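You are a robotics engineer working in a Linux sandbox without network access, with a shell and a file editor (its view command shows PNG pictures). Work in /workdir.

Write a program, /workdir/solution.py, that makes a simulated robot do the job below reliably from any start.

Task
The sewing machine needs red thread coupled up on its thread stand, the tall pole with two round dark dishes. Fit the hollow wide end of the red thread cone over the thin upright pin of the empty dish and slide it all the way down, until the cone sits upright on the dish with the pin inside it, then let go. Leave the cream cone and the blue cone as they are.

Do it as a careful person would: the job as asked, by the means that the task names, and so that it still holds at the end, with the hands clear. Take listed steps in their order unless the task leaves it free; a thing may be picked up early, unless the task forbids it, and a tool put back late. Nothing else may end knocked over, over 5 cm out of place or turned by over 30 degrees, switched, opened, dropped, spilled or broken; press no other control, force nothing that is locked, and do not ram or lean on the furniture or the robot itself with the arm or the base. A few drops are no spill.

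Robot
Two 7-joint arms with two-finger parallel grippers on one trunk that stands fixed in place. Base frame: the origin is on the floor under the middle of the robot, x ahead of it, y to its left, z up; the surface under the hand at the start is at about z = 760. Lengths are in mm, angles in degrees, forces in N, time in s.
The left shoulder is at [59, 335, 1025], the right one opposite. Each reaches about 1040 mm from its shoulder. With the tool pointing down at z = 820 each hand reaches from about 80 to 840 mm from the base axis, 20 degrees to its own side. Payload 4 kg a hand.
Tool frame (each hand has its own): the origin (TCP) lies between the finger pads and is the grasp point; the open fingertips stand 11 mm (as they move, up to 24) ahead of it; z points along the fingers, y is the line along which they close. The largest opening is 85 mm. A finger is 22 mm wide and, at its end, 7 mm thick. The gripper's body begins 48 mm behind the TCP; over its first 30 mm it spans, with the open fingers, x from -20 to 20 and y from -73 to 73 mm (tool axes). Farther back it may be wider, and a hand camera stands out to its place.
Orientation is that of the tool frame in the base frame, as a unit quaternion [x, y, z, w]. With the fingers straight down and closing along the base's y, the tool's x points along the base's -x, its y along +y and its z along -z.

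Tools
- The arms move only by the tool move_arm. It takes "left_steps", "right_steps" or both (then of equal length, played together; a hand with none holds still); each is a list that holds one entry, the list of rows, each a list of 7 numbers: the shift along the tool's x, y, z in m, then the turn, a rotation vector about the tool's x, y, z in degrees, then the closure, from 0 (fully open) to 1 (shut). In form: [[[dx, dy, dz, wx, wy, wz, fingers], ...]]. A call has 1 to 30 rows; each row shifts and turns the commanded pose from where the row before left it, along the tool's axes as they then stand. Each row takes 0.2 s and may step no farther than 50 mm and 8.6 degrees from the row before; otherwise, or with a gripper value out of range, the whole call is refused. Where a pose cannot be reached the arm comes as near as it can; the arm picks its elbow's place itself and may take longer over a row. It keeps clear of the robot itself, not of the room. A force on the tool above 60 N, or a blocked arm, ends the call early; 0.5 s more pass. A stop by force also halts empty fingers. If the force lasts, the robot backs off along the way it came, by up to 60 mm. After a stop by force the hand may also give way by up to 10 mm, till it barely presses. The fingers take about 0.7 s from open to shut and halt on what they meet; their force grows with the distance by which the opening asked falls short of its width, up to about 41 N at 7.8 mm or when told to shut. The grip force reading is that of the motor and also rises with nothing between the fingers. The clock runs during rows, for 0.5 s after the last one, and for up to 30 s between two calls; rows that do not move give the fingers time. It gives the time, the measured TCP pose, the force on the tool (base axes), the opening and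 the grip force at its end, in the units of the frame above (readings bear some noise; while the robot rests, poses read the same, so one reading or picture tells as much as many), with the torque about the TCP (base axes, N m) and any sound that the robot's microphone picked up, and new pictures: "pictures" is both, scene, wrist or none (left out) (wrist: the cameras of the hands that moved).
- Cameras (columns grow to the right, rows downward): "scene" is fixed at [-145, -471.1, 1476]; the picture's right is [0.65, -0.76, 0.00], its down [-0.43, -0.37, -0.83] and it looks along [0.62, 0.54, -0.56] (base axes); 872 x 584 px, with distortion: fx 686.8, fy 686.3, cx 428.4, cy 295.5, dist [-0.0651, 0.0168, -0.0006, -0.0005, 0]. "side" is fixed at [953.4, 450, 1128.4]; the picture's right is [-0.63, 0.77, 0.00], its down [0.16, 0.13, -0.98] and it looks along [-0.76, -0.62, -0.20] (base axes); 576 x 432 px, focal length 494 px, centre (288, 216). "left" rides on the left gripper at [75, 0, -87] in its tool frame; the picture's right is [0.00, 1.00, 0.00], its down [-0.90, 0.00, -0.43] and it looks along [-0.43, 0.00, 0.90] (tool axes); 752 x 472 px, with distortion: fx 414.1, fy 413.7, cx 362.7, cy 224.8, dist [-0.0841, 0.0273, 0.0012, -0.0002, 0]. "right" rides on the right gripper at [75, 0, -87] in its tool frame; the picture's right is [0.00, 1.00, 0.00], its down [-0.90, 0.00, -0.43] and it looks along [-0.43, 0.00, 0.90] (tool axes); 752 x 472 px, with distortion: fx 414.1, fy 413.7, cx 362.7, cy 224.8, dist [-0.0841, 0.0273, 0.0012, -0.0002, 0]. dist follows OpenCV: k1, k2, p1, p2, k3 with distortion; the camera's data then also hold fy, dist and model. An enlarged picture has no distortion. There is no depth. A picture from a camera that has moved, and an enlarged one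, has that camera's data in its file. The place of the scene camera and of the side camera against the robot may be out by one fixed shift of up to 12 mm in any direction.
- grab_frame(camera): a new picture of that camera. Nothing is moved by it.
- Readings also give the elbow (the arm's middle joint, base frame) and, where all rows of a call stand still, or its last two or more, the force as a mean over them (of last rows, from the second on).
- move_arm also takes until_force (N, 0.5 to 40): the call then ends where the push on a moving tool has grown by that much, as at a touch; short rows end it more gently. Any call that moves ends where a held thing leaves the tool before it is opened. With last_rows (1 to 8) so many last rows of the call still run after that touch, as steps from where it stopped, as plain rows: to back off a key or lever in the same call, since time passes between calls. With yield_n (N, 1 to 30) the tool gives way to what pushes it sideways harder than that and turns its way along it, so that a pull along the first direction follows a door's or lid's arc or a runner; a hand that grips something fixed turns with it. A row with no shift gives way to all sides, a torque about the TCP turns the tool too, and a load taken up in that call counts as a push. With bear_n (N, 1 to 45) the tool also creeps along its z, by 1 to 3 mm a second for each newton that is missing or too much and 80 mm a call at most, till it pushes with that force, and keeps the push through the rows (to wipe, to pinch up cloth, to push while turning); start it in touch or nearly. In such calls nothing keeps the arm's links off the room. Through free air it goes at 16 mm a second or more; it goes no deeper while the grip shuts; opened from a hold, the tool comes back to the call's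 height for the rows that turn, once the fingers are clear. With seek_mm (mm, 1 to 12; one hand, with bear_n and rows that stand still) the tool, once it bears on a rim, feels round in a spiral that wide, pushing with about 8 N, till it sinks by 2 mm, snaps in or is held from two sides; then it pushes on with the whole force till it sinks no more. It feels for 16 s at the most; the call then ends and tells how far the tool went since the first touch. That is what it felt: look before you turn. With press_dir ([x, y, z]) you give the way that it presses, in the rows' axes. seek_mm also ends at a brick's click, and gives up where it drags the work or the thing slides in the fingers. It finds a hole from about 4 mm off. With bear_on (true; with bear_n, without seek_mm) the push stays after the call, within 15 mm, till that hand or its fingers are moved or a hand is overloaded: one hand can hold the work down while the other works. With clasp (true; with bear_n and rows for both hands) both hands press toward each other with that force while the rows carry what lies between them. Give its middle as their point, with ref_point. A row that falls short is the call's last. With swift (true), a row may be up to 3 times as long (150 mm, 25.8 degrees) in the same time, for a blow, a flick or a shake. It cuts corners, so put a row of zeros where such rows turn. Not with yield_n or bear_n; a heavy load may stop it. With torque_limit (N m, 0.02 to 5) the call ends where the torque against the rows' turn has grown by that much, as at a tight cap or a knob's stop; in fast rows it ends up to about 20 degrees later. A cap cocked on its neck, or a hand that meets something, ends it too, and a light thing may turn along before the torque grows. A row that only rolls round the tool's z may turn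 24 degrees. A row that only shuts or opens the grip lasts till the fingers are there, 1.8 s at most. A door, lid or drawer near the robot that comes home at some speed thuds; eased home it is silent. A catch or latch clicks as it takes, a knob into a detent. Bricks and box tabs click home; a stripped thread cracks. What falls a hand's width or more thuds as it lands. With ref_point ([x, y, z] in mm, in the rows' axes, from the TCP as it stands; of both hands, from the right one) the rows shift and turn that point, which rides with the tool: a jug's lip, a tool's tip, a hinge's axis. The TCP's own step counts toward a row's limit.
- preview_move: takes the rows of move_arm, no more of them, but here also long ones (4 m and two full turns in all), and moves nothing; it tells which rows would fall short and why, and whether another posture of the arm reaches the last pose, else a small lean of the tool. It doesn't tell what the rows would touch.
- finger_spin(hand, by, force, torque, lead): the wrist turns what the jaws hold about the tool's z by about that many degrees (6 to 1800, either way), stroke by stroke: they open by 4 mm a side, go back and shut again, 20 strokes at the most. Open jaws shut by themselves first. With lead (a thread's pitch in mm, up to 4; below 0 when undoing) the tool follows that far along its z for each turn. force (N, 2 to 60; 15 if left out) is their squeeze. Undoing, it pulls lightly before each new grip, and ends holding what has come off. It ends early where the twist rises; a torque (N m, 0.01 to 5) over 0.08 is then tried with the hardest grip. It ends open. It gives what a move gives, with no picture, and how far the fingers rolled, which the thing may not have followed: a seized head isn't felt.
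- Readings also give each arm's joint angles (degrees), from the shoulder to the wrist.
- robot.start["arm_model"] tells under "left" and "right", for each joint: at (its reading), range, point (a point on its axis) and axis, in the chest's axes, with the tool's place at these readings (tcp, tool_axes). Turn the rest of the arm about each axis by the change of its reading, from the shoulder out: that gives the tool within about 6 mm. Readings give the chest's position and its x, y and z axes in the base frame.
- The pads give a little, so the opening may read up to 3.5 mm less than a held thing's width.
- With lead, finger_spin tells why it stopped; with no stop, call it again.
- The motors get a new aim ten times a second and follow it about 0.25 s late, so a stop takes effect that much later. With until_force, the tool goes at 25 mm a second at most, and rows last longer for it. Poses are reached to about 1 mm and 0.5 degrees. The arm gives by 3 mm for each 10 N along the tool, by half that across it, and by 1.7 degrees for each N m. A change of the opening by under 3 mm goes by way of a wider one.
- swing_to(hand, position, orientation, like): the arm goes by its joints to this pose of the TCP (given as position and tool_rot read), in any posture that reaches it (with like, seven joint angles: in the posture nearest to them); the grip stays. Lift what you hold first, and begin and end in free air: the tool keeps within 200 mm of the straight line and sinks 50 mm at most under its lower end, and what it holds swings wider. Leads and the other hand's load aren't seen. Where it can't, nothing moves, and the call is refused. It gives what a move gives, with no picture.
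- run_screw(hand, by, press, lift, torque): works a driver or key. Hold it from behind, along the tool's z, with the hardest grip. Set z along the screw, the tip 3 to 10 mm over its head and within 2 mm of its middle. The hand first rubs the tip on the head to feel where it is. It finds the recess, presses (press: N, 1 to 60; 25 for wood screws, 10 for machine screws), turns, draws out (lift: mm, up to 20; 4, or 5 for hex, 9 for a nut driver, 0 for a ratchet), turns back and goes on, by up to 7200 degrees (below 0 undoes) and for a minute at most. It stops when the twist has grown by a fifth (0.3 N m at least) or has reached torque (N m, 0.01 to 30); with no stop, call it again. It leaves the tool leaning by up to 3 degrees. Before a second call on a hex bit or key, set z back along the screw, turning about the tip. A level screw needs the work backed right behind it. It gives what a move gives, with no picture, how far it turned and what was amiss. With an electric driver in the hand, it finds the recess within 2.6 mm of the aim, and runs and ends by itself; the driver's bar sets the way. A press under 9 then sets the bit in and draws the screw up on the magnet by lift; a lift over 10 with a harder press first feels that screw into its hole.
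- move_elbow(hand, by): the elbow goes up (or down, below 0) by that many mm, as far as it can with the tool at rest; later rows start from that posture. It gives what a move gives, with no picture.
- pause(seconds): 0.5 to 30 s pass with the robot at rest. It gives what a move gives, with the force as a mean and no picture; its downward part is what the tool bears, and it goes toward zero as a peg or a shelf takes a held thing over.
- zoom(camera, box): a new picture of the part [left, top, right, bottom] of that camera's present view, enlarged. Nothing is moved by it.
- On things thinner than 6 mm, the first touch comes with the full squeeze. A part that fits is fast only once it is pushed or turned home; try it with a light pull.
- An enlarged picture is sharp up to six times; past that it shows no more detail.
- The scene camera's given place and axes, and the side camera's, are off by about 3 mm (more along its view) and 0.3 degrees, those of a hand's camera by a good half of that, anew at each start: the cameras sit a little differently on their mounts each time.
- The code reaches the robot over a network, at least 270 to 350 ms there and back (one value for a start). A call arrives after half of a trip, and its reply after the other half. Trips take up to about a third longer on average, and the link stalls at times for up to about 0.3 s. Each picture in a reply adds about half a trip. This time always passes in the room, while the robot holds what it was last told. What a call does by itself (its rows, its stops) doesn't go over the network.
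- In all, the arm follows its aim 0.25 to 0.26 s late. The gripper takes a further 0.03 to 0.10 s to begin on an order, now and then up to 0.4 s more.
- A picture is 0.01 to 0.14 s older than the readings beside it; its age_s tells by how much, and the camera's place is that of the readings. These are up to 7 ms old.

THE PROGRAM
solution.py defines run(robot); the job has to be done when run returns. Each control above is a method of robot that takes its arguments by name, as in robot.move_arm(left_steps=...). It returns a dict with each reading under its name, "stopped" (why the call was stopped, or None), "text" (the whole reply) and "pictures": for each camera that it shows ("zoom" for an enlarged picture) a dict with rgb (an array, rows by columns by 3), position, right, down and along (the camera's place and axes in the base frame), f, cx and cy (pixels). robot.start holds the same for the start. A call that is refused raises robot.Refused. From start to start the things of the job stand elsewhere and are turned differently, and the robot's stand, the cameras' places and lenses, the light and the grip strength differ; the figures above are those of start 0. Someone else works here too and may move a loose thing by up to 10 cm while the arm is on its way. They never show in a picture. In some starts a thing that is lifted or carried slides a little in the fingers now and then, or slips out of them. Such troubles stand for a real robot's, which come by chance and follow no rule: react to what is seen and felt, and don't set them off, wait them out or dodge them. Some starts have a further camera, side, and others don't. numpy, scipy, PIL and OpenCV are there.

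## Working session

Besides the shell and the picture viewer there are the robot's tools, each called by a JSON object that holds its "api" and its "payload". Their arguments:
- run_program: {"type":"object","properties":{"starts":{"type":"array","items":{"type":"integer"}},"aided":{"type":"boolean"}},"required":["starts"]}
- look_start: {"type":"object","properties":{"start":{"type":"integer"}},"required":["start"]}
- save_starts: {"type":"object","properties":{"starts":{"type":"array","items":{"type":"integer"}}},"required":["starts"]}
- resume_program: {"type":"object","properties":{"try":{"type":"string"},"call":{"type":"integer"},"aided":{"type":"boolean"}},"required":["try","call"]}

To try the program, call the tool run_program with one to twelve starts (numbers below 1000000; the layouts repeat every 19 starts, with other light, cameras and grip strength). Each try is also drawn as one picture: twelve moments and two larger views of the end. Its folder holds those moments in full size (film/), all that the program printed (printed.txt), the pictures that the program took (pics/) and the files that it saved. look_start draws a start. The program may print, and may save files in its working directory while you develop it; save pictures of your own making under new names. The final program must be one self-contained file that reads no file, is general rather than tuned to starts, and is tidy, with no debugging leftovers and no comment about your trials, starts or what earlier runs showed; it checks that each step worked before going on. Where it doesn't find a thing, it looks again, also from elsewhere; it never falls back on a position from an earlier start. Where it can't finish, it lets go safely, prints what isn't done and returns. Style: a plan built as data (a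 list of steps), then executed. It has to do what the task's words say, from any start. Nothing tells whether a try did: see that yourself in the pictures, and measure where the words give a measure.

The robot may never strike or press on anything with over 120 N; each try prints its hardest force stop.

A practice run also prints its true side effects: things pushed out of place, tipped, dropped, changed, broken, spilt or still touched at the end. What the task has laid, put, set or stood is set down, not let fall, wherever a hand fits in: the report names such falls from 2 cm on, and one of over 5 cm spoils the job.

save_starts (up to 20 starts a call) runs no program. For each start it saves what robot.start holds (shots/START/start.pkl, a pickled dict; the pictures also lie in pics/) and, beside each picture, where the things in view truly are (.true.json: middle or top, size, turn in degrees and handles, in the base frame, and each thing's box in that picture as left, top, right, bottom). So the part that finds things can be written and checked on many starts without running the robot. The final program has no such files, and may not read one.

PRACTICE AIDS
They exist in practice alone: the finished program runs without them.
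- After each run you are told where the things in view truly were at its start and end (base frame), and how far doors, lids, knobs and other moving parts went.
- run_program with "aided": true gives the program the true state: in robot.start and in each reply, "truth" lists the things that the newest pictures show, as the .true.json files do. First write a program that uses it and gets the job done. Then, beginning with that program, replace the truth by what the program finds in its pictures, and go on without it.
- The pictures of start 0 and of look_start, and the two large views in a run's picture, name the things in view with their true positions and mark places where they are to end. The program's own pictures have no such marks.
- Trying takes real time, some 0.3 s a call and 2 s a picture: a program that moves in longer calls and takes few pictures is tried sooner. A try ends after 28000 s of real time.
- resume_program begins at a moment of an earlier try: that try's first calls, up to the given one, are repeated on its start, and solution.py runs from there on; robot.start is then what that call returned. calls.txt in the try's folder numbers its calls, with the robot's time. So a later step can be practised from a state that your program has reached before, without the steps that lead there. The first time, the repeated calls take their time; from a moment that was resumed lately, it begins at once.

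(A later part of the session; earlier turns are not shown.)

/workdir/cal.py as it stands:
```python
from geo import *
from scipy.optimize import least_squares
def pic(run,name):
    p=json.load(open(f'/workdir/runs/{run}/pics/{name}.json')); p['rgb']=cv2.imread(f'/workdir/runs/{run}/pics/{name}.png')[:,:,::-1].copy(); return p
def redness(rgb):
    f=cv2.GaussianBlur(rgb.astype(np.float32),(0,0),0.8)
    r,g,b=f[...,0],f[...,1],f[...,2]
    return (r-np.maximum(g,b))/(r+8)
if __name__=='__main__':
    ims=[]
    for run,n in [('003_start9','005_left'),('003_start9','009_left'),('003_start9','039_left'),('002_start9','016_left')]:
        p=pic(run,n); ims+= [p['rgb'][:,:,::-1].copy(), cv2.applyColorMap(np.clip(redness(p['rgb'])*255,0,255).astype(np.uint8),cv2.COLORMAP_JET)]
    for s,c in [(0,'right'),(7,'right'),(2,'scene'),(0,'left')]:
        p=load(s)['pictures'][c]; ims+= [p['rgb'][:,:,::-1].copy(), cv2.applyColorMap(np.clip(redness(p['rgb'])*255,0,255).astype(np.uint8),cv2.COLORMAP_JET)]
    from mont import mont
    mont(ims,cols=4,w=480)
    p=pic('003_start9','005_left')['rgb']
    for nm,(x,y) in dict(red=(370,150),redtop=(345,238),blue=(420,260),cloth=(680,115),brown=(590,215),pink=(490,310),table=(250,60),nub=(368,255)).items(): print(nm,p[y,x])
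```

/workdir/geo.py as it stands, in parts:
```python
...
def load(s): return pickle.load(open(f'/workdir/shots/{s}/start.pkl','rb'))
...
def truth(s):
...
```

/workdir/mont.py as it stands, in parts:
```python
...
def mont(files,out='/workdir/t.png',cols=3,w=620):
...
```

```bash
cd /workdir && cat kin.py k2.py mont.py show.py; ls runs; ls runs/005_start0 runs/005_start0/pics; cat solution.py
```

```text
import numpy as np
from scipy.spatial.transform import Rotation as Rot
from scipy.optimize import least_squares
from geo import load
D=load(0)
def fk(hand,q,d=D):
    m=d['arm_model'][hand]; R=np.eye(3); t=np.zeros(3); pts=[]
    for i in range(7):
        p=np.array(m['point'][i]); a=np.array(m['axis'][i])
        pts.append(R@p+t)
        Ri=Rot.from_rotvec(a/np.linalg.norm(a)*np.radians(q[i]-m['at'][i])).as_matrix()
        t=t+R@(p-Ri@p); R=R@Ri
    c=np.array(d['chest position'])
    return R@np.array(m['tcp'])+t+c, R@np.array(m['tool_axes']).T, np.array(pts)+c
def tool(yaw,pitch,up=True):
    y,p=np.radians([yaw,pitch])
    z=np.array([np.cos(y)*np.cos(p),np.sin(y)*np.cos(p),-np.sin(p)])
    x=np.array([np.cos(y)*np.sin(p),np.sin(y)*np.sin(p),np.cos(p)])*(1 if up else -1)
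    return np.stack([x,np.cross(z,x),z],1)
def ik(hand,p,R,q0,w=0.02):
    rg=np.array(D['arm_model'][hand]['range'])
    def f(q):
        P,RR,pts=fk(hand,q)
        return np.r_[P-p,Rot.from_matrix(RR@R.T).as_rotvec()*300,(q-q0)*w]
    r=least_squares(f,np.clip(q0,rg[:,0]+1,rg[:,1]-1),bounds=(rg[:,0],rg[:,1]))
    return r.x,np.linalg.norm(r.fun[:6])
if __name__=='__main__':
    np.set_printoptions(precision=0,suppress=True,linewidth=200)
    q0=np.array([-13,18,-51,81,14,87,-37.])
    for pitch in (20,35,50):
      print('pitch',pitch)
      for p,yaw in [((283,-139,835),-55),((452,-75,835),-45),((347,-264,835),-60),((386,-42,835),-45),((285,-40,835),-55),((250,0,835),-55),((530,110,900),-45),((530,160,980),-45),((630,60,980),-45),((630,160,900),-45),((430,210,1000),-45)]:
        q,e=ik('left',np.array(p,float),tool(yaw,pitch),q0)
        P,R,pts=fk('left',q)
        print(p,yaw,q,round(e,1),'elbow',pts[3],'wrist',pts[5])
from kin import *
np.set_printoptions(precision=0,suppress=True,linewidth=200)
def ik2(hand,p,R,q0,sw=0):
    rg=np.array(D['arm_model'][hand]['range'])
    def f(q):
        P,RR,pts=fk(hand,q)
        return np.r_[P-p,Rot.from_matrix(RR@R.T).as_rotvec()*300,(q[2]-sw)*0.05,(q-q0)*0.001]
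    r=least_squares(f,np.clip(q0,rg[:,0]+1,rg[:,1]-1),bounds=(rg[:,0],rg[:,1]))
    return r.x,np.linalg.norm(r.fun[:6])
if __name__=='__main__':
  q0=np.array([10,30,-20,120,70,40,100.])
  for pitch in (50,60):
      print('pitch',pitch)
      for p,yaw in [((283,-139,840),-90),((452,-75,840),-75),((347,-264,840),-90),((386,-42,840),-85),((285,-40,840),-90),((285,60,900),-90),((250,0,840),-100),((530,110,904),-65),((530,160,990),-65),((630,60,990),-65),((630,160,904),-65),((430,210,1000),-65)]:
        q,e=ik2('left',np.array(p,float),tool(yaw,pitch,False),q0,-20)
        P,R,pts=fk('left',q)
        print(p,yaw,q,round(e,1),'elbow',pts[3],'wrist',pts[5])
import cv2, numpy as np, sys
def mont(files,out='/workdir/t.png',cols=3,w=620):
    ims=[]
    for f in files:
        im=cv2.imread(f) if isinstance(f,str) else f
        im=cv2.resize(im,(w,int(w*0.63)),interpolation=cv2.INTER_AREA)
        if isinstance(f,str): cv2.putText(im,'/'.join(f.split('/')[-3::2]),(5,20),0,.5,(0,255,255),1)
        ims.append(im)
    while len(ims)%cols: ims.append(ims[0]*0)
    cv2.imwrite(out,np.vstack([np.hstack(ims[i:i+cols]) for i in range(0,len(ims),cols)]))
if __name__=='__main__':
    mont([f'/workdir/runs/{sys.argv[1]}/pics/{n}.png' for n in sys.argv[2:]])
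import sys,re
txt=open(sys.argv[1]+'/log.txt').read()
for blk in txt.split('--- ')[1:]:
    L=blk.split('\n'); out=[L[0]]
    for l in L[1:]:
        if l.startswith(('right','chest','left joints allow','left_moment')) or not l.strip(): continue
        if 'TRUE' in l:
            m=re.search(r"'centre': (\[.*?\]).*'tilt': (\d+)",l)
            if m and '-300.0' not in m[1] and '-10.0, 882' not in m[1]: out.append('T'+m[1]+' tilt '+m[2])
            continue
        out.append(l.replace('left_','').replace('gripper_','').replace(' angles',''))
    print(' | '.join(out))
002_start9
003_start9
005_start0
005_start1
005_start10
005_start2
005_start3
005_start4
005_start5
005_start6
005_start7
005_start8
006_start0
006_start1
006_start11
006_start12
006_start13
006_start14
006_start3
006_start4
007_start1
runs/005_start0:
calls.txt
film
film.png
log.txt
pics
printed.txt
solution.py

runs/005_start0/pics:
000_left.json
000_left.png
000_right.json
000_right.png
000_scene.json
000_scene.png
000_side.json
000_side.png
004_left.json
004_left.png
005_left.json
005_left.png
007_left.json
007_left.png
009_left.json
009_left.png
010_left.json
010_left.png
011_left.json
011_left.png
012_left.json
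012_left.png
014_left.json
014_left.png
015_left.json
015_left.png
016_left.json
016_left.png
018_left.json
018_left.png
019_left.json
019_left.png
020_left.json
020_left.png
023_left.json
023_left.png
import numpy as np, pickle
from scipy.spatial.transform import Rotation as Rot
np.set_printoptions(precision=1,suppress=True,linewidth=200)
def tool(yaw,pitch,roll=0):
    y,p=np.radians([yaw,pitch])
    z=np.array([np.cos(y)*np.cos(p),np.sin(y)*np.cos(p),-np.sin(p)])
    x=np.array([np.cos(y)*np.sin(p),np.sin(y)*np.sin(p),np.cos(p)])
    return np.stack([x,np.cross(z,x),z],1)@Rot.from_euler('z',roll,degrees=True).as_matrix()
class Bot:
    def __init__(s,robot):
        s.r=robot; s.last=robot.start; s.grip={'left':0.,'right':0.}; s.n=0
    def pose(s,h):
        return np.array(s.last[h+'_position'],float),Rot.from_quat(s.last[h+'_tool_rot']).as_matrix()
    def note(s,res,tag=''):
        if 'left_position' in res: s.last=res
        with open('log.txt','a') as f:
            print('---',tag,'stopped',res.get('stopped'),file=f); print(res['text'],file=f)
            for t in res.get('truth') or []:
                if 'cone' in t['name']: print('   TRUE',t,file=f)
        return res
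    def rows(s,h,P,R=None,step=30,turn=7):
        p0,R0=s.pose(h)
        if R is None: R=R0
        w=Rot.from_matrix(R0.T@R).as_rotvec()
        n=int(max(1,np.ceil(np.linalg.norm(P-p0)/step),np.ceil(np.degrees(np.linalg.norm(w))/turn)))
        out=[];Rc=R0
        for i in range(n):
            d=Rc.T@((P-p0)/n)/1000
            out.append([*map(float,d),*map(float,np.degrees(w/n)),float(s.grip[h])])
            Rc=Rc@Rot.from_rotvec(w/n).as_matrix()
        return out
    def go(s,h,P,R=None,step=30,turn=7,tag='',**kw):
        rows=s.rows(h,np.array(P,float),R,step,turn)
        for i in range(0,len(rows),30):
            k=dict(kw)
            if i+30<len(rows): k.pop('pictures',None)
            res=s.note(s.r.move_arm(**{h+'_steps':[rows[i:i+30]]},**k),tag)
            if res['stopped']: break
        return res
    def fingers(s,h,c,tag='',**kw):
        s.grip[h]=c
        return s.note(s.r.move_arm(**{h+'_steps':[[[0,0,0,0,0,0,c]]*2]},**kw),tag)
    def swing(s,h,P,R,like=None,tag=''):
        k={} if like is None else {'like':list(map(float,like))}
        return s.note(s.r.swing_to(hand=h,position=list(map(float,P)),orientation=list(map(float,Rot.from_matrix(R).as_quat())),**k),tag)
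    def grab(s,c,tag=''):
        return s.note(s.r.grab_frame(camera=c),tag+c)
    def zoom(s,c,box,tag=''):
        return s.note(s.r.zoom(camera=c,box=list(map(int,box))),tag+'zoom'+c)
def proj(p,X):
    X=np.atleast_2d(np.asarray(X,float)); c=(X-np.asarray(p['position']))@np.array([p['right'],p['down'],p['along']]).T
    return np.stack([p['f']*c[:,0]/c[:,2]+p['cx'],p['f']*c[:,1]/c[:,2]+p['cy']],1)
import time
def run(robot):
    for rows in ([[0,0,.1,0,0,0,0]],[[0,0,.1,0,0,0,0],[0,0,0,0,0,100,0],[0,0,0,0,0,100,0]],[[0,0,.1,0,0,0,0],[-.8,0,0,0,0,0,0]],[[0,0,0,0,0,-170,0],[0,0,0,0,0,-125,0],[0,0,0,0,45,0,0]], [[0,0,0,0,0,-295,0]]):
        t=time.time()
        try:
            r=robot.preview_move(left_steps=[rows]); print(dict(r), time.time()-t)
        except robot.Refused as e: print('refused',e)
    print(robot.pause(seconds=.5)['clock'])
    r=robot.move_arm(left_steps=[[[0,0,0,0,0,-24,0]]*8]); print({k:v for k,v in r.items() if k not in('text','truth')})
    r=robot.grab_frame(camera='left'); print(r.keys())
    try: robot.grab_frame(camera='foo')
    except robot.Refused as e: print('refused',e)
```

View /workdir/start0/pics/000_scene.png

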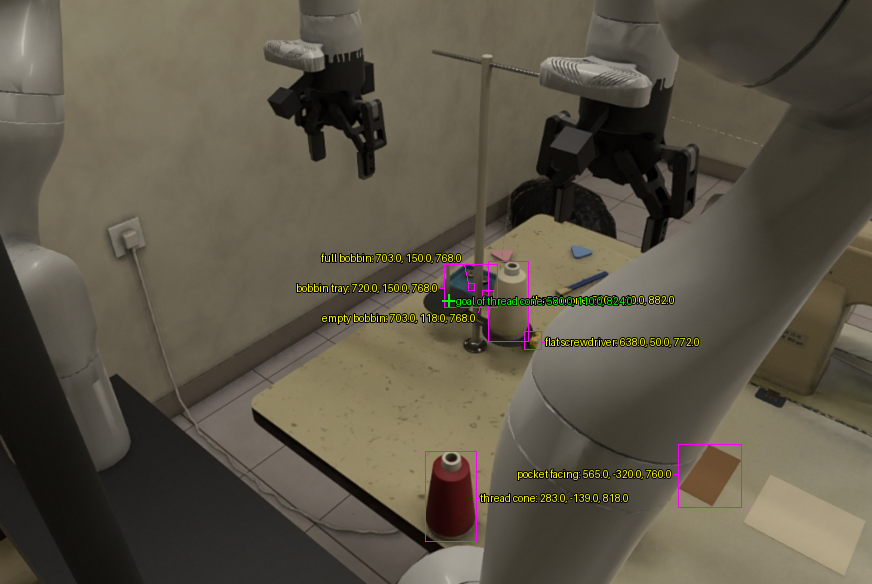

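```bash
cd /workdir && python -c "
from mont import mont
mont(['runs/005_start0/pics/%s.png'%n for n in ['000_right','000_left','004_left','005_left','007_left','009_left','010_left','012_left','015_left']],cols=3,w=620)
"; cat runs/005_start0/solution.py | tail -70; python show.py runs/005_start0 | cut -c1-330
```

```text
        return out
    def go(s,h,P,R=None,step=30,turn=7,tag='',**kw):
        rows=s.rows(h,np.array(P,float),R,step,turn)
        for i in range(0,len(rows),30):
            k=dict(kw)
            if i+30<len(rows): k.pop('pictures',None)
            res=s.note(s.r.move_arm(**{h+'_steps':[rows[i:i+30]]},**k),tag)
            if res['stopped']: break
        return res
    def fingers(s,h,c,tag='',**kw):
        s.grip[h]=c
        return s.note(s.r.move_arm(**{h+'_steps':[[[0,0,0,0,0,0,c]]*2]},**kw),tag)
    def swing(s,h,P,R,like=None,tag=''):
        k={} if like is None else {'like':list(map(float,like))}
        return s.note(s.r.swing_to(hand=h,position=list(map(float,P)),orientation=list(map(float,Rot.from_matrix(R).as_quat())),**k),tag)
    def grab(s,c,tag=''):
        return s.note(s.r.grab_frame(camera=c),tag+c)
    def zoom(s,c,box,tag=''):
        return s.note(s.r.zoom(camera=c,box=list(map(int,box))),tag+'zoom'+c)
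def proj(p,X):
    X=np.atleast_2d(np.asarray(X,float)); c=(X-np.asarray(p['position']))@np.array([p['right'],p['down'],p['along']]).T
    return np.stack([p['f']*c[:,0]/c[:,2]+p['cx'],p['f']*c[:,1]/c[:,2]+p['cy']],1)
def run(robot):
    b=Bot(robot)
    dish=np.array([t['top'] for t in robot.start['truth'] if 'dish' in t['name']][0])
    def redof(res,old=None):
        for t in res['truth']:
            if t['name']=='thread cone':
                c=np.array(t['centre'])
                if np.linalg.norm(c-dish-[0,-120,58])>3 and np.linalg.norm(c-dish-[-185,-410,-6])>3: return c,t['tilt']
        return old,-1
    red,_=redof(robot.start); red0=red.copy()
    b.go('right',[330,-350,1200],Rot.from_euler('zx',[-20,20],degrees=True).as_matrix()@np.diag([-1,1,-1.]),tag='park')
    R2=tool(-65,50,180)
    b.swing('left',dish+[-130,110,260],R2,like=[5,10,10,115,-60,50,-70],tag='swing')
    b.grab('left')
    b.go('left',dish+[-50,90,200],R2,tag='dish',pictures='wrist')
    def aim(red):
        yaw=np.degrees(np.arctan2(red[1]-335,red[0]-59))-33
        return np.array([red[0],red[1],838.]),tool(yaw,50,180)
    G,R=aim(red)
    b.go('left',dish+[-160,90,220],R2,tag='via')
    for back in (170,110,110,70):
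        G,R=aim(red)
        res=b.go('left',G-R[:,2]*back,R,tag='pre',pictures='wrist')
        new,_=redof(res,red)
        if np.linalg.norm(new-red)>3: print('moved at',back,red-dish,'->',new-dish)
        red=new
    if np.linalg.norm(aim(red)[0]-G)>5: print('late'); return
    res=b.go('left',G,R,step=15,tag='at',pictures='wrist')
    new,_=redof(res,red)
    if np.linalg.norm(new-red)>3: print('moved at the end',red-dish,'->',new-dish)
    b.fingers('left',1.,tag='shut',pictures='wrist')
    def check(res,tag):
        c,tilt=redof(res); p,RR=b.pose('left')
        print(tag,res['clock'],res['stopped'],res['left_gripper_width'],None if c is None else RR.T@(c-p),tilt)
        if res['left_gripper_width']<15 or res['stopped'] and 'force' not in res['stopped']:
            r=b.note(robot.pause(seconds=2),'pause'); r=b.grab('right'); print('  after',redof(r)); b.grab('left'); b.grab('scene')
            raise StopIteration
    try:
        check(b.go('left',G+[0,0,20],R,step=10,tag='lift',pictures='wrist'),'lift')
        check(b.go('left',dish+[-130,0,34],R2,step=20,tag='near',pictures='wrist'),'near')
        check(b.go('left',dish+[-70,0,78+92],R2,step=20,tag='up',pictures='wrist'),'up')
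        check(b.go('left',dish+[0,0,78+92],R2,step=15,tag='over',pictures='wrist'),'over')
        check(b.go('left',dish+[0,0,78-10],R2,step=5,tag='down',pictures='wrist',until_force=4),'down')
    except StopIteration: return
    b.fingers('left',0.1,tag='open')
    p,RR=b.pose('left')
    res=b.go('left',p-RR[:,2]*100,step=20,tag='away',pictures='wrist')
    print('end',redof(res)[0]-dish,redof(res)[1])
park stopped None | clock: 2.0 | position: [427.1, 170.3, 1103.6] | tool_rot: [0.0, 1.0, 0.0, 0.0] | force: [-0.2, -0.4, -0.1] | width: 85.1 | grasp_force: 0.1 | joint: [-13.1, 18.2, -51.2, 81.1, 14.1, 87.4, 142.6] | elbow: [180.7, 368.3, 1426.4] | T[283.0, -139.0, 818.0] tilt 0
swing stopped None | clock: 14.3 | position: [450.6, 220.0, 1084.0] | tool_rot: [0.507, 0.791, -0.184, 0.288] | force: [0.3, 1.5, 0.6] | width: 85.1 | grasp_force: 0.1 | joint: [-5.9, 3.3, 7.7, 109.9, -44.4, 65.5, -82.4] | elbow: [85.2, 337.9, 1446.2] | T[283.0, -139.0, 818.0] tilt 0
left stopped None | taken | T[283.0, -139.0, 818.0] tilt 0
dish stopped None | clock: 16.4 | position: [530.9, 199.9, 1024.4] | tool_rot: [0.504, 0.794, -0.183, 0.287] | force: [0.0, -0.4, 0.2] | width: 85.1 | grasp_force: 0.0 | joint: [-0.5, 16.9, 9.0, 105.0, -50.5, 57.5, -78.2] | elbow: [184.0, 339.9, 1427.0] | T[283.0, -139.0, 818.0] tilt 0
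via stopped None | clock: 18.2 | position: [417.6, 200.8, 1043.0] | tool_rot: [0.502, 0.794, -0.182, 0.291] | force: [-0.4, 0.1, 0.7] | width: 85.1 | grasp_force: 0.1 | joint: [-1.6, 0.9, 9.4, 120.9, -48.0, 57.2, -77.6] | elbow: [70.1, 336.6, 1444.6] | T[283.0, -139.0, 818.0] tilt 0
pre stopped None | clock: 21.8 | position: [298.3, -30.9, 967.3] | tool_rot: [0.708, 0.618, -0.257, 0.224] | force: [-0.4, -0.3, 0.3] | width: 85.1 | grasp_force: 0.2 | joint: [21.7, 14.0, -11.6, 123.3, -57.7, 39.9, -69.9] | elbow: [155.1, 301.9, 1435.5] | T[283.0, -139.0, 818.0] tilt 0
pre stopped None | clock: 24.0 | position: [292.2, -70.9, 923.7] | tool_rot: [0.709, 0.616, -0.258, 0.227] | force: [-0.1, 0.0, 0.3] | width: 85.1 | grasp_force: 0.0 | joint: [25.1, 22.0, -16.3, 123.9, -68.3, 29.8, -61.4] | elbow: [203.9, 267.6, 1414.7] | T[325.0, -107.0, 818.0] tilt 0
pre stopped None | clock: 25.4 | position: [325.9, -35.4, 922.2] | tool_rot: [0.674, 0.654, -0.248, 0.238] | force: [0.2, -0.2, -1.0] | width: 85.1 | grasp_force: 0.1 | joint: [19.9, 21.0, -14.2, 125.8, -70.3, 30.9, -59.0] | elbow: [201.8, 286.6, 1417.5] | T[325.0, -107.0, 818.0] tilt 0
pre stopped None | clock: 26.8 | position: [325.9, -61.8, 891.9] | tool_rot: [0.677, 0.653, -0.247, 0.235] | force: [-1.5, -0.3, 1.3] | width: 85.1 | grasp_force: 0.1 | joint: [22.2, 27.0, -17.0, 124.6, -78.1, 25.2, -52.2] | elbow: [237.2, 264.5, 1400.5] | T[325.0, -107.0, 818.0] tilt 0
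at stopped None | clock: 28.8 | position: [325.4, -107.2, 838.6] | tool_rot: [0.677, 0.651, -0.247, 0.238] | force: [-0.1, -0.2, -0.6] | width: 85.1 | grasp_force: 0.1 | joint: [27.2, 37.5, -19.0, 122.0, -101.7, 19.7, -29.8] | elbow: [288.8, 219.0, 1361.7] | T[325.0, -107.0, 818.0] tilt 0
shut stopped None | clock: 30.8 | position: [325.6, -107.2, 839.5] | tool_rot: [0.676, 0.651, -0.247, 0.239] | force: [0.1, -0.4, 0.0] | mean force: [0.0, -0.07, 0.14] | width: 48.3 | grasp_force: 40.6 | joint: [27.2, 37.4, -18.9, 122.1, -101.9, 19.8, -29.7] | elbow: [285.6, 220.7, 1359.4] | T[326.0, -107.0, 818.0] tilt 0
lift stopped None | clock: 32.2 | position: [325.8, -106.7, 857.6] | tool_rot: [0.674, 0.655, -0.242, 0.24] | force: [-0.8, 1.0, -1.0] | width: 48.3 | grasp_force: 40.1 | joint: [26.1, 34.7, -20.9, 121.8, -94.9, 17.9, -38.2] | elbow: [273.7, 234.1, 1369.7] | T[327.0, -107.0, 836.0] tilt 0
near stopped None | clock: 36.1 | position: [451.8, 110.7, 857.7] | tool_rot: [0.506, 0.792, -0.184, 0.287] | force: [-1.1, 0.4, 4.4] | width: 43.8 | grasp_force: 39.6 | joint: [1.6, 29.8, -7.0, 131.0, -96.8, 29.9, -30.3] | elbow: [267.6, 328.9, 1389.9] | T[458.0, 95.0, 819.0] tilt 2
up stopped None | clock: 38.8 | position: [510.2, 109.1, 993.1] | tool_rot: [0.507, 0.792, -0.184, 0.287] | force: [-0.4, -0.2, -1.1] | width: 43.1 | grasp_force: 35.0 | joint: [6.6, 17.1, 0.6, 111.6, -54.5, 42.7, -82.1] | elbow: [183.9, 321.4, 1424.6] | T[517.0, 92.0, 954.0] tilt 2
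over stopped None | clock: 40.8 | position: [570.2, 103.2, 994.2] | tool_rot: [0.506, 0.793, -0.204, 0.271] | force: [-14.4, -2.1, 4.3] | width: 42.7 | grasp_force: 35.5 | joint: [6.9, 25.4, 2.4, 97.9, -50.5, 50.0, -88.3] | elbow: [240.6, 311.1, 1403.4] | T[573.0, 85.0, 954.0] tilt 8
down stopped stopped in row 2 (left hand): the force on the tool changed by as much as was asked; the commanded pose now lies on the row's line, as far along as the tool got | clock: 42.3 | position: [570.6, 103.1, 993.5] | tool_rot: [0.506, 0.793, -0.205, 0.271] | force: [-1.0, 0.1, -1.8] | width: 42.7 | grasp_force: 35.7 | joi
open stopped None | clock: 44.1 | position: [571.1, 103.5, 994.0] | tool_rot: [0.506, 0.793, -0.206, 0.271] | force: [0.1, -0.2, 1.2] | mean force: [-0.15, 0.1, -0.27] | width: 77.4 | grasp_force: 0.0 | joint: [6.7, 25.5, 2.3, 97.8, -50.7, 50.1, -88.1] | elbow: [243.9, 312.3, 1403.4] | T[472.0, 42.0, 784.0] tilt 96
away stopped None | clock: 46.1 | position: [549.6, 163.8, 1071.4] | tool_rot: [0.505, 0.793, -0.205, 0.271] | force: [-0.7, 0.0, -0.5] | width: 77.4 | grasp_force: 0.0 | joint: [1.5, 17.7, 5.7, 94.0, -45.3, 63.6, -91.9] | elbow: [187.1, 330.7, 1424.0] | T[472.0, 42.0, 784.0] tilt 96
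```

View /workdir/t.png

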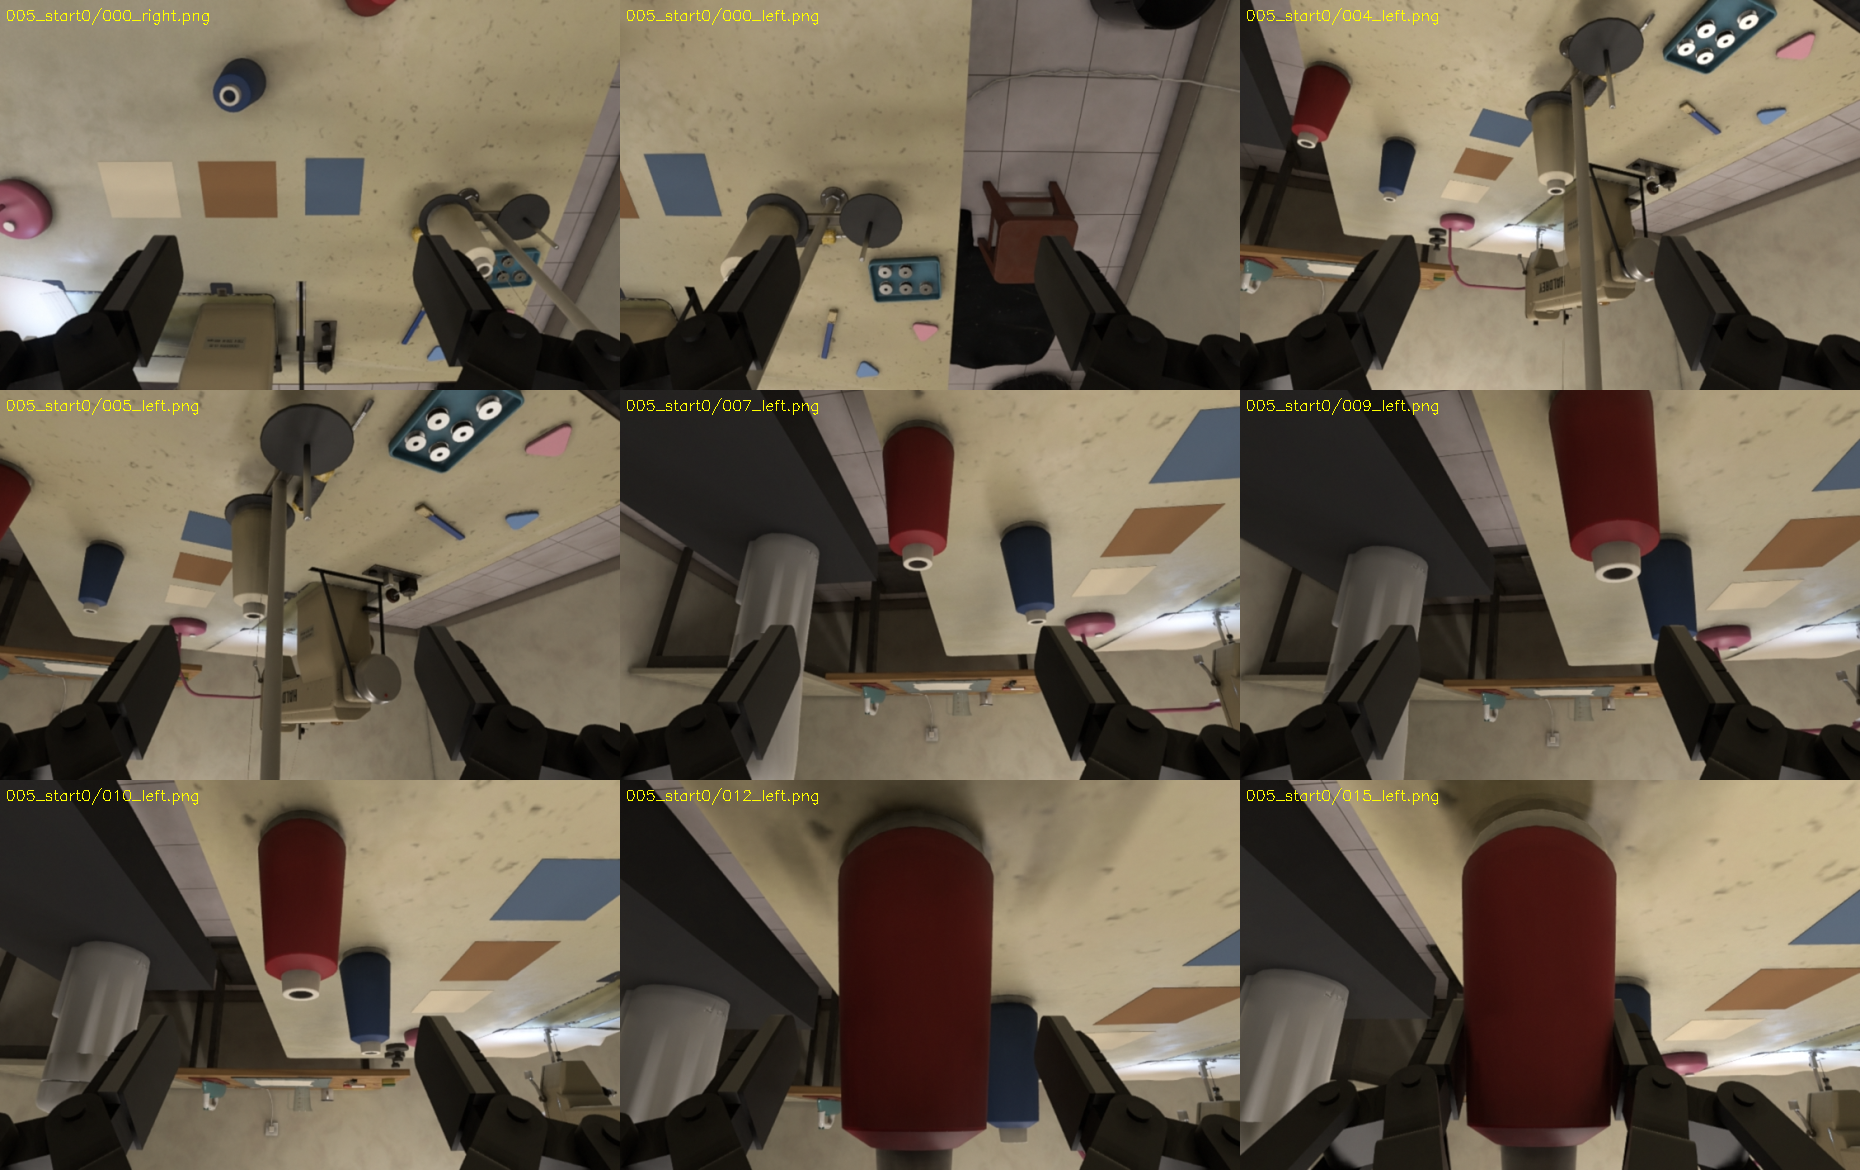

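```bash
mkdir -p /workdir/src && cd /workdir && cat > src/a_vision.py <<'EOF'
"""Seat the red thread cone on the pin of the thread stand's empty dish.

The left hand does the work, leaning, with its camera underneath so that it sees
the foot of the held cone and the dish together. The right hand only looks on.
Lengths are in mm and angles in degrees, in the base frame unless said otherwise.
"""
from collections import namedtuple
from functools import cached_property

import cv2
import numpy as np
from scipy.optimize import least_squares
from scipy.spatial import cKDTree
from scipy.spatial.transform import Rotation

UP = np.array([0.0, 0.0, 1.0])

# Sizes of the things. A profile lists (height, radius) along a round thing's axis.
TABLE_ABOUT = 760.0
DISH_OVER_TABLE = 64.0
DISH_RADIUS = 38.0
DISH_PROFILE = ((-4.0, DISH_RADIUS), (0.0, DISH_RADIUS))
DISH_SPACING = 120.0
PIN_HEIGHT = 75.0
POLE_HEIGHT = 470.0
CONE_HEIGHT = 116.0
THREAD_PROFILE = ((8.3, 27.3), (12.9, 30.3), (100.8, 21.2), (105.8, 11.5))
LYING_SLOPE = 5.9
LYING_FOOT_HEIGHT = 31.5


# ---------------------------------------------------------------- geometry

def unit(vector):
    return vector / np.linalg.norm(vector)


def level(heading):
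    """The horizontal unit vector with this heading."""
    return np.array([np.cos(np.radians(heading)), np.sin(np.radians(heading)), 0.0])


def heading_of(vector):
    return np.degrees(np.arctan2(vector[1], vector[0]))


def angle_between(a, b):
    return np.degrees(np.arccos(np.clip(a @ b, -1, 1)))


def nearest_turn(angle, near):
    """The angle, give or take full turns, that is nearest to another."""
    return near + (angle - near + 180) % 360 - 180


def across(axis):
    """Two unit vectors at right angles to an axis and to each other."""
    first = unit(np.cross(axis, np.eye(3)[np.argmin(np.abs(axis))]))
    return np.array([first, np.cross(axis, first)])


def circle(count):
    angles = np.linspace(0, 2 * np.pi, count, endpoint=False)
    return np.c_[np.cos(angles), np.sin(angles)]


class Cone(namedtuple("Cone", "foot axis")):
    """A cone's place: the middle of its wide end, and the direction to its tip."""

    def point(self, height):
        return self.foot + height * self.axis

    @property
    def tilt(self):
        return angle_between(self.axis, UP)

    def distance(self, other):
        return max(np.linalg.norm(self.point(h) - other.point(h)) for h in (10, 100))


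# ------------------------------------------------------------------ vision

class View:
    """A picture together with its camera's model."""

    def __init__(self, picture):
        self.rgb = cv2.GaussianBlur(np.asarray(picture["rgb"], np.float32), (0, 0), 0.8)
        self.size = np.array(self.rgb.shape[1::-1])
        self.position = np.array(picture["position"], float)
        self.axes = np.array([picture[name] for name in ("right", "down", "along")], float)
        self.focal = np.array([picture["f"], picture.get("fy", picture["f"])], float)
        self.centre = np.array([picture["cx"], picture["cy"]], float)
        self.distortion = np.array(picture.get("dist", [0] * 5), float)

    @cached_property
    def brightness(self):
        return np.log(self.rgb.mean(axis=2) + 8)

    def flat(self, points):
        """Points in space as an ideal camera of focal length 1 shows them."""
        local = (points - self.position) @ self.axes.T
        return local[..., :2] / np.maximum(local[..., 2:], 1.0)

    def pixels(self, flat):
        k1, k2, p1, p2, k3 = self.distortion
        x, y = np.moveaxis(np.clip(flat, -1.5, 1.5), -1, 0)
        r2 = x * x + y * y
        gain = 1 + r2 * (k1 + r2 * (k2 + r2 * k3))
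        bent = np.stack([x * gain + 2 * p1 * x * y + p2 * (r2 + 2 * x * x),
                         y * gain + 2 * p2 * x * y + p1 * (r2 + 2 * y * y)], axis=-1)
        return bent * self.focal + self.centre

    def flatten(self, pixels):
        bent = (np.asarray(pixels, float) - self.centre) / self.focal
        return cv2.undistortPoints(bent[:, None], np.eye(3), self.distortion)[:, 0]

    def inside(self, pixels):
        return np.all((pixels > 2) & (pixels < self.size - 3), axis=-1)

    def brightness_at(self, points):
        """The brightness seen at a grid of points; NaN where they are out of view."""
        pixels = self.pixels(self.flat(points))
        values = cv2.remap(self.brightness, pixels.astype(np.float32), None, cv2.INTER_LINEAR)
        return np.where(self.inside(pixels), values, np.nan)

    def at_height(self, flat, height):
        """Where the line of sight through a picture point comes down to a height."""
        ray = np.r_[flat, 1.0] @ self.axes
        return self.position + ray * (height - self.position[2]) / min(ray[2], -1e-3)

    def silhouette(self, profile, origin, axis):
        """The corners of a round thing's outline."""
        ring = circle(48) @ across(axis)
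        flat = self.flat(np.vstack([origin + h * axis + r * ring for h, r in profile]))
        return flat[cv2.convexHull(flat.astype(np.float32), returnPoints=False)[:, 0]]

    def misfit(self, edge, corners):
        """How many pixels each edge point lies outside an outline."""
        sides = np.roll(corners, -1, axis=0) - corners
        normals = sides[:, ::-1] * [1, -1] / (np.linalg.norm(sides, axis=1)[:, None] + 1e-12)
        return (edge @ normals.T - np.sum(normals * corners, axis=1)).max(axis=1) * self.focal[0]

    def colour_edges(self, colour):
        """The outlines of the largest patches of red or of blue thread."""
        red, green, blue = np.moveaxis(self.rgb, -1, 0)
        if colour == "red":
            strength = (red - np.maximum(green, blue)) / (red + 8)
            pure = (red - green - np.abs(green - blue)) / (red + 8) > 0.12
            mask, core = pure & (strength > 0.28), strength > 0.42
        else:
            strength = (blue - red) / (blue + 8)
            mask, core = (blue > green) & (strength > 0.1), strength > 0.2
        mask = cv2.morphologyEx(mask.astype(np.uint8), cv2.MORPH_OPEN, np.ones((3, 3)))
        count, labels = cv2.connectedComponents(mask)
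        areas = np.bincount(labels[core & (mask > 0)], minlength=count)
        edges = []
        for label in np.argsort(-areas)[:4]:
            if areas[label] < 100:
                break
            patch = (labels == label).astype(np.uint8)
            contours = cv2.findContours(patch, cv2.RETR_EXTERNAL, cv2.CHAIN_APPROX_NONE)[0]
            pixels = max(contours, key=len)[:, 0]
            pixels = pixels[self.inside(pixels)]
            if len(pixels) > 40:
                edges.append(self.flatten(pixels))
        return edges


def rim_maps(view, grid, cell):
    """How much each cell of a level grid looks like the middle of a dish, and of an empty one."""
    image = view.brightness_at(grid)

    def ring(radius):
        steps = np.round(circle(24) * radius / cell).astype(int)
        return np.array([np.roll(image, -step, axis=(0, 1)) for step in steps])

    inner, outer = ring(DISH_RADIUS - 4), ring(DISH_RADIUS + 7)
    rim = np.nan_to_num(np.clip((outer - inner) / 0.35, -1, 1)).mean(axis=0)
    brighter = ring(DISH_RADIUS / 2) - np.sort(inner, axis=0)[len(inner) // 2]
    bare = np.mean(np.abs(brighter) < 0.25, axis=0)
    return np.maximum(rim, 0) ** 2, np.maximum(rim * bare, 0) ** 3


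def search_stand(views):
    """Roughly where the empty dish is and the heading from it to the other dish, or None."""
    cell, blur = 2.0, np.ones((11, 11))
    grid = np.stack(np.meshgrid(np.arange(200, 900, cell), np.arange(-500, 500, cell),
                                TABLE_ABOUT + DISH_OVER_TABLE, indexing="ij"), axis=-1)[:, :, 0]
    maps = [rim_maps(view, grid, cell) for view in views]
    empty = np.array([cv2.dilate(bare, blur) + 0.2 * bare for _, bare in maps])
    support = np.sort(empty, axis=0)[:-1].sum(axis=0) + 0.3 * empty.max(axis=0)
    dish = grid[np.unravel_index(np.argmax(support), support.shape)]
    spacing = np.linalg.norm(grid - dish, axis=-1)
    rims = sum(cv2.dilate(rim, blur[:5, :5]) + rim for rim, _ in maps)
    rims = rims * (np.abs(spacing - DISH_SPACING) < 6)
    other = grid[np.unravel_index(np.argmax(rims), rims.shape)]
    return dish, heading_of(other - dish), support.max()


def rim_edge(view, dish, reach):
    """The points round a dish at which its dark face gives way to something lighter."""
    radii = DISH_RADIUS + np.arange(-reach, reach + 0.1, 0.25)
    points = dish + (circle(72) @ across(UP))[:, None] * radii[:, None]
    profile = np.exp(view.brightness_at(points))
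    rise = np.nan_to_num((profile[:, 6:] - profile[:, :-6]) / profile[:, :-6].min(axis=1)[:, None])
    clear = rise.max(axis=1) > 0.15
    return view.flat(points[np.arange(len(points)), rise.argmax(axis=1) + 3][clear])


def measure_dish(views, dish):
    """The middle of the dish's face, fitted to its rim in these views; None if they don't show it."""
    for reach in (14, 7, 4):
        edges = [rim_edge(view, dish, reach) for view in views]
        if min(map(len, edges)) < 25:
            return None

        def misfit(middle):
            return np.concatenate([view.misfit(edge, view.silhouette(DISH_PROFILE, middle, UP))
                                   for view, edge in zip(views, edges)])

        fit = least_squares(misfit, dish, loss="cauchy", f_scale=reach / 4)
        dish = fit.x
    return dish if np.sum(np.abs(fit.fun) < 1.5) > 36 * len(views) else None


def fit_cone(view, edge, shape, guess, stiffness=0.0):
    """Fit the cone shape(values) to an edge. Gives how well the two agree (0 to 1) and the cone."""
    guess = np.array(guess, float)
    few = edge[::len(edge) // 150 + 1]
    slack = 1.2 + len(edge) / 1000

    def misfit(values):
        outline = view.silhouette(THREAD_PROFILE, *shape(values))
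        return np.r_[view.misfit(few, outline) + 0.5, (values - guess) * stiffness]

    values = guess
    for scale in (8 * slack, slack):
        values = least_squares(misfit, values, loss="cauchy", f_scale=scale, max_nfev=25).x
    corners = view.silhouette(THREAD_PROFILE, *shape(values))
    corners = np.vstack([corners, corners[:1]])
    run = np.r_[0, np.cumsum(np.linalg.norm(np.diff(corners, axis=0), axis=1))]
    outline = np.c_[tuple(np.interp(np.linspace(0, run[-1], 100), run, c) for c in corners.T)]
    covered = cKDTree(edge).query(outline)[0] * view.focal[0] < 2 * slack
    fitting = np.abs(misfit(values)[:len(few)]) < 1.5 * slack
    return covered.mean() * fitting.mean(), shape(values)


def fit_near(view, edge, cone):
    """Fit a cone that is free to shift and to tip, beginning from where it should be."""
    sideways = across(cone.axis)

    def shape(values):
        axis = unit(cone.axis + np.radians(values[3:]) @ sideways)
        return Cone(cone.point(55) + values[:3] - 55 * axis, axis)

    return fit_cone(view, edge, shape, np.zeros(5), stiffness=0.05)


def fit_standing(view, edge, height):
    start = view.at_height(edge.mean(axis=0), height + 55)
    return fit_cone(view, edge, lambda values: Cone(np.r_[values, height], UP), start[:2])


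def fit_lying(view, edge, table):
    def shape(values):
        slope = np.radians(LYING_SLOPE)
        axis = np.cos(slope) * level(values[2]) - np.sin(slope) * UP
        return Cone(np.r_[values[:2], table + LYING_FOOT_HEIGHT] - 55 * level(values[2]), axis)

    start = view.at_height(edge.mean(axis=0), table + 26)
    fits = [fit_cone(view, edge, shape, np.r_[start[:2], way]) for way in range(0, 360, 60)]
    return max(fits, key=lambda fit: fit[0])
EOF
cat > t_dish.py <<'EOF'
import sys,time; sys.path.insert(0,'src')
from a_vision import *
from geo import load,truth
np.set_printoptions(precision=1,suppress=True,linewidth=200)
for s in range(38):
    d=load(s); red,dish=truth(s)
    views={k:View(p) for k,p in d['pictures'].items()}
    t=time.time(); e,h,sup=search_stand(list(views.values())); t=time.time()-t
    m=measure_dish([views['left']],e)
    m2=measure_dish([views['left'],views['right']],e)
    print(s,len(views),dish,e-dish,round(h),round(sup,2),None if m is None else m-dish,None if m2 is None else m2-dish,round(t,2),d['left_position'],d['left_joint angles'][6])
EOF
python t_dish.py
```

```text
0 4 [580. 110. 824.] [-4.  0.  0.] -88 2.57 [-11.1   1.6  13.8] [-2.7 -1.8  0.5] 0.81 [427.0, 170.2, 1103.7] 142.6
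1 4 [580. 110. 824.] [-4.  4.  0.] -88 1.66 [-11.3   3.1  15.6] [-3.3  0.9  3.2] 0.67 [332.4, 176.5, 1178.3] 150.8
2 4 [580. 160. 824.] [-4.  2.  0.] -87 1.76 [-11.2   2.6  16.5] [-2.2 -1.7  1.5] 0.88 [396.8, 232.4, 1105.8] 149.8
3 4 [580.  60. 824.] [-2. -4.  0.] -92 2.29 [-11.4   0.1  18. ] [-0.7 -2.9  0.4] 0.94 [361.8, 103.6, 1172.9] 143.6
4 4 [580. 110. 824.] [-2.  0.  0.] -92 2.6 [-9.3  4.8 14.2] [-0.6 -0.7 -0.2] 0.95 [407.7, 212.7, 1084.6] 156.8
5 4 [630. 110. 824.] [-4. -2.  0.] -88 2.32 [-9.4  2.3 12.2] [-3.2  0.5  2.4] 0.89 [431.1, 160.0, 1140.8] 147.8
6 4 [630. 110. 824.] [-4. -2.  0.] -90 1.5 [-11.2  -1.6  14.7] [-3.7 -2.   1.1] 0.98 [442.9, 123.4, 1123.7] 144.6
7 4 [630.  60. 824.] [-4.  0.  0.] -91 1.97 [-13.2   0.    8.4] [-5.5 -0.2  0.1] 0.89 [370.4, 65.1, 1173.1] 139.9
8 4 [580.  60. 824.] [-6.  2.  0.] -90 1.27 [-12.1   1.8  15.1] [-5.4 -0.7  5.1] 0.96 [438.6, 137.8, 1119.6] 142.1
9 4 [580. 110. 824.] [-2.  0.  0.] -90 1.74 [-9.   5.1 15.7] [ 1.9 -1.1 -4. ] 0.88 [412.0, 204.0, 1135.2] 152.8
10 4 [530. 110. 824.] [-4.  2.  0.] -89 2.51 [-9.   3.7 17.2] [-1.5 -0.7  1.3] 0.98 [429.0, 166.0, 1091.3] 146.8
11 4 [580. 110. 824.] [-2.  2.  0.] -89 2.39 [-12.6  -1.9  17.8] [-2.3 -2.3 -0. ] 0.97 [365.9, 87.7, 1175.1] 139.0
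12 4 [630.  60. 824.] [-4.  0.  0.] -91 1.9 [-11.6   3.4  17.5] None 0.99 [426.4, 172.0, 1145.4] 151.4
13 4 [530. 110. 824.] [-2. -2.  0.] -91 2.53 [-7.7  1.9 16.7] [ 1.3 -0.7  0.5] 0.93 [426.3, 172.4, 1140.0] 150.6
14 4 [580. 110. 824.] [-4.  2.  0.] -89 1.47 [-10.5   2.4  16.1] [-4.3 -1.4  2.6] 0.95 [410.7, 206.9, 1162.8] 152.0
15 4 [580. 110. 824.] [-4.  2.  0.] -88 2.69 [-6.6  5.  16.1] None 0.68 [422.5, 181.6, 1156.0] 152.2
16 4 [580.  60. 824.] [-2. -6.  0.] -88 2.21 [-14.   -0.9  13.3] [-7.2 -2.   4.7] 0.73 [365.5, 88.5, 1164.2] 141.5
17 4 [630. 110. 824.] [-6.  0.  0.] -88 2.18 [-13.9   2.9  16.9] None 0.77 [408.0, 212.0, 1150.4] 153.3
18 4 [580.  60. 824.] [-6.  0.  0.] -87 1.15 [-8.6  3.5 14.3] [-2.  -0.9 -1.6] 1.03 [440.0, 134.0, 1126.9] 145.4
19 4 [580. 110. 824.] [0. 4. 0.] -90 2.7 [-8.1  3.9 15.8] [1.5 0.6 1.2] 0.74 [434.1, 151.2, 1085.7] 144.7
20 4 [580. 110. 824.] [-2.  0.  0.] -91 1.85 [-11.5   2.7  12.9] [-5.4  0.3  5.4] 0.73 [400.4, 226.2, 1099.7] 160.6
21 4 [580. 160. 824.] [-4.  6.  0.] -89 1.85 [-8.1  3.1 10.1] [-3.5  0.1  1.5] 0.72 [475.7, 262.7, 1091.6] 153.5
22 4 [580.  60. 824.] [-2. -2.  0.] -90 2.49 [-7.6  1.5 13.4] [-1.7 -1.7  2.8] 0.88 [441.0, 129.9, 1099.3] 143.3
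23 4 [580. 110. 824.] [-2.  0.  0.] -88 2.16 [-9.2  3.4 15.9] [-2.3 -0.8  1.9] 0.92 [414.4, 199.4, 1123.5] 151.4
24 4 [630. 110. 824.] [-8. -2.  0.] -88 1.38 [-9.5 -0.8 11.4] None 0.81 [419.1, 189.5, 1124.0] 150.7
25 4 [630. 110. 824.] [-2. -6.  0.] -89 2.9 [-14.2  -1.8  16.1] [-1.7 -2.2  1.6] 0.96 [366.1, 86.6, 1136.3] 141.4
26 4 [630.  60. 824.] [ 0. -2.  0.] -89 1.19 [-12.1   2.   15.2] [-6.1  0.4  7.3] 0.95 [442.5, 123.9, 1103.7] 143.8
27 4 [580.  60. 824.] [ 0. -2.  0.] -89 2.19 [-8.4  3.3 15.2] [-3.8 -0.6  3.8] 1.04 [424.2, 177.8, 1138.8] 152.5
28 4 [580. 110. 824.] [0. 4. 0.] -89 2.04 [-8.4  2.2 13.6] [-3.   0.4  4.4] 0.98 [434.8, 149.4, 1117.3] 145.2
29 4 [530. 110. 824.] [-2. -4.  0.] -90 2.4 [-8.9  1.3 12.3] [-3.9 -0.2  1.8] 1.04 [438.0, 139.5, 1110.9] 143.3
30 4 [580. 110. 824.] [-2.  0.  0.] -90 1.54 [-9.1  0.2 14.6] [-3.2 -1.1  4.8] 0.76 [435.4, 147.9, 1133.8] 145.4
31 4 [630.  60. 824.] [-4.  4.  0.] -88 1.9 [-11.9   1.2  15.1] [-4.8 -1.1  4.9] 0.83 [439.8, 134.5, 1132.2] 144.6
32 4 [530. 110. 824.] [-2.  2.  0.] -88 2.24 [-6.8  1.6 19.7] [-1.1 -3.1  3.1] 0.81 [417.8, 191.9, 1144.3] 149.9
33 4 [580. 110. 824.] [-4. -4.  0.] -89 2.8 [-6.6  5.2 11.1] [-2.1 -0.   1.6] 0.94 [465.3, 280.8, 1079.3] 159.5
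34 4 [580. 110. 824.] [0. 0. 0.] -92 1.88 [-9.4  4.4 12.9] [-0.4 -0.9 -1.3] 0.69 [409.7, 208.5, 1094.8] 156.5
35 4 [580.  60. 824.] [0. 2. 0.] -90 2.62 [-8.8  2.5 13.3] [-4.1  1.2  6.9] 0.75 [431.9, 157.9, 1097.6] 148.5
36 4 [630. 110. 824.] [-2. -2.  0.] -90 2.24 [-13.    2.8  13.6] None 0.84 [413.2, 201.3, 1097.5] 153.9
37 4 [580.  60. 824.] [-4. -4.  0.] -90 2.8 [-10.6   2.9  14.5] [-2.8 -1.2  2.5] 0.82 [435.4, 147.6, 1082.8] 143.9
```

```bash
cd /workdir && cat > t_dish2.py <<'EOF'
import sys,time; sys.path.insert(0,'src')
import a_vision as V
from a_vision import *
from geo import load,truth
from cal import pic
np.set_printoptions(precision=1,suppress=True,linewidth=200)
data=[]
for s in [0,1,2,3,4,5,6,7,8,10]:
    red,dish=truth(s); vs=[View(pic(f'005_start{s}',n)) for n in ('004_left','005_left','000_left')]
    data.append((s,dish,vs))
def res(x):
    prof=((x[0],x[1]),(x[2],x[3])); out=[]
    for i,(s,dish,vs) in enumerate(data):
        for j,v in enumerate(vs): out.append(v.misfit(E[i][j],v.silhouette(prof,dish+x[4+3*i:7+3*i],UP))+x[-1])
    return np.r_[np.concatenate(out),x[4:-1]*0.5,x[2]*10]
E=[[rim_edge(v,dish,6) for v in vs] for s,dish,vs in data]
r=least_squares(res,np.r_[-4,38,0,38,np.zeros(30),0],loss='cauchy',f_scale=.7)
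print(r.x[:4],r.x[-1]); print(r.x[4:-1].reshape(-1,3)); print(np.percentile(abs(r.fun),[50,80,90]))
ims=[]
for i in (0,3,6):
  s,dish,vs=data[i]
  for j,v in enumerate(vs):
    c=v.pixels(v.flat(dish)); x0,y0=(c-[70,45]).astype(int)
    M=np.float32([[5,0,-5*x0],[0,5,-5*y0]]); im=cv2.warpAffine(np.clip(v.rgb[:,:,::-1]*1.5,0,255).astype(np.uint8),M,(700,450))
    for q in v.pixels(E[i][j]): cv2.circle(im,tuple(((q-[x0,y0])*5).astype(int).tolist()),2,(0,0,255),-1)
    cv2.polylines(im,[((v.pixels(v.silhouette(DISH_PROFILE,dish,UP))-[x0,y0])*5).astype(np.int32)],True,(0,255,0))
    ims.append(im)
from mont import mont
mont(ims)
EOF
python t_dish2.py
```

```text
[-3.6 40.4 -1.9 40.3] 0.15604557036046837
[[-0.3 -1.1 -2.8]
 [ 1.2  0.   0.5]
 [ 0.4  0.1 -0.7]
 [-1.7 -1.2  0.9]
 [ 0.7  0.5  1.4]
 [ 1.6 -1.9 -0.6]
 [-1.2 -2.3 -0.3]
 [ 1.2 -4.5 -4.7]
 [ 0.2 -1.9 -4.9]
 [ 0.9  1.1 -0.2]]
[0.4 0.9 1.5]
```

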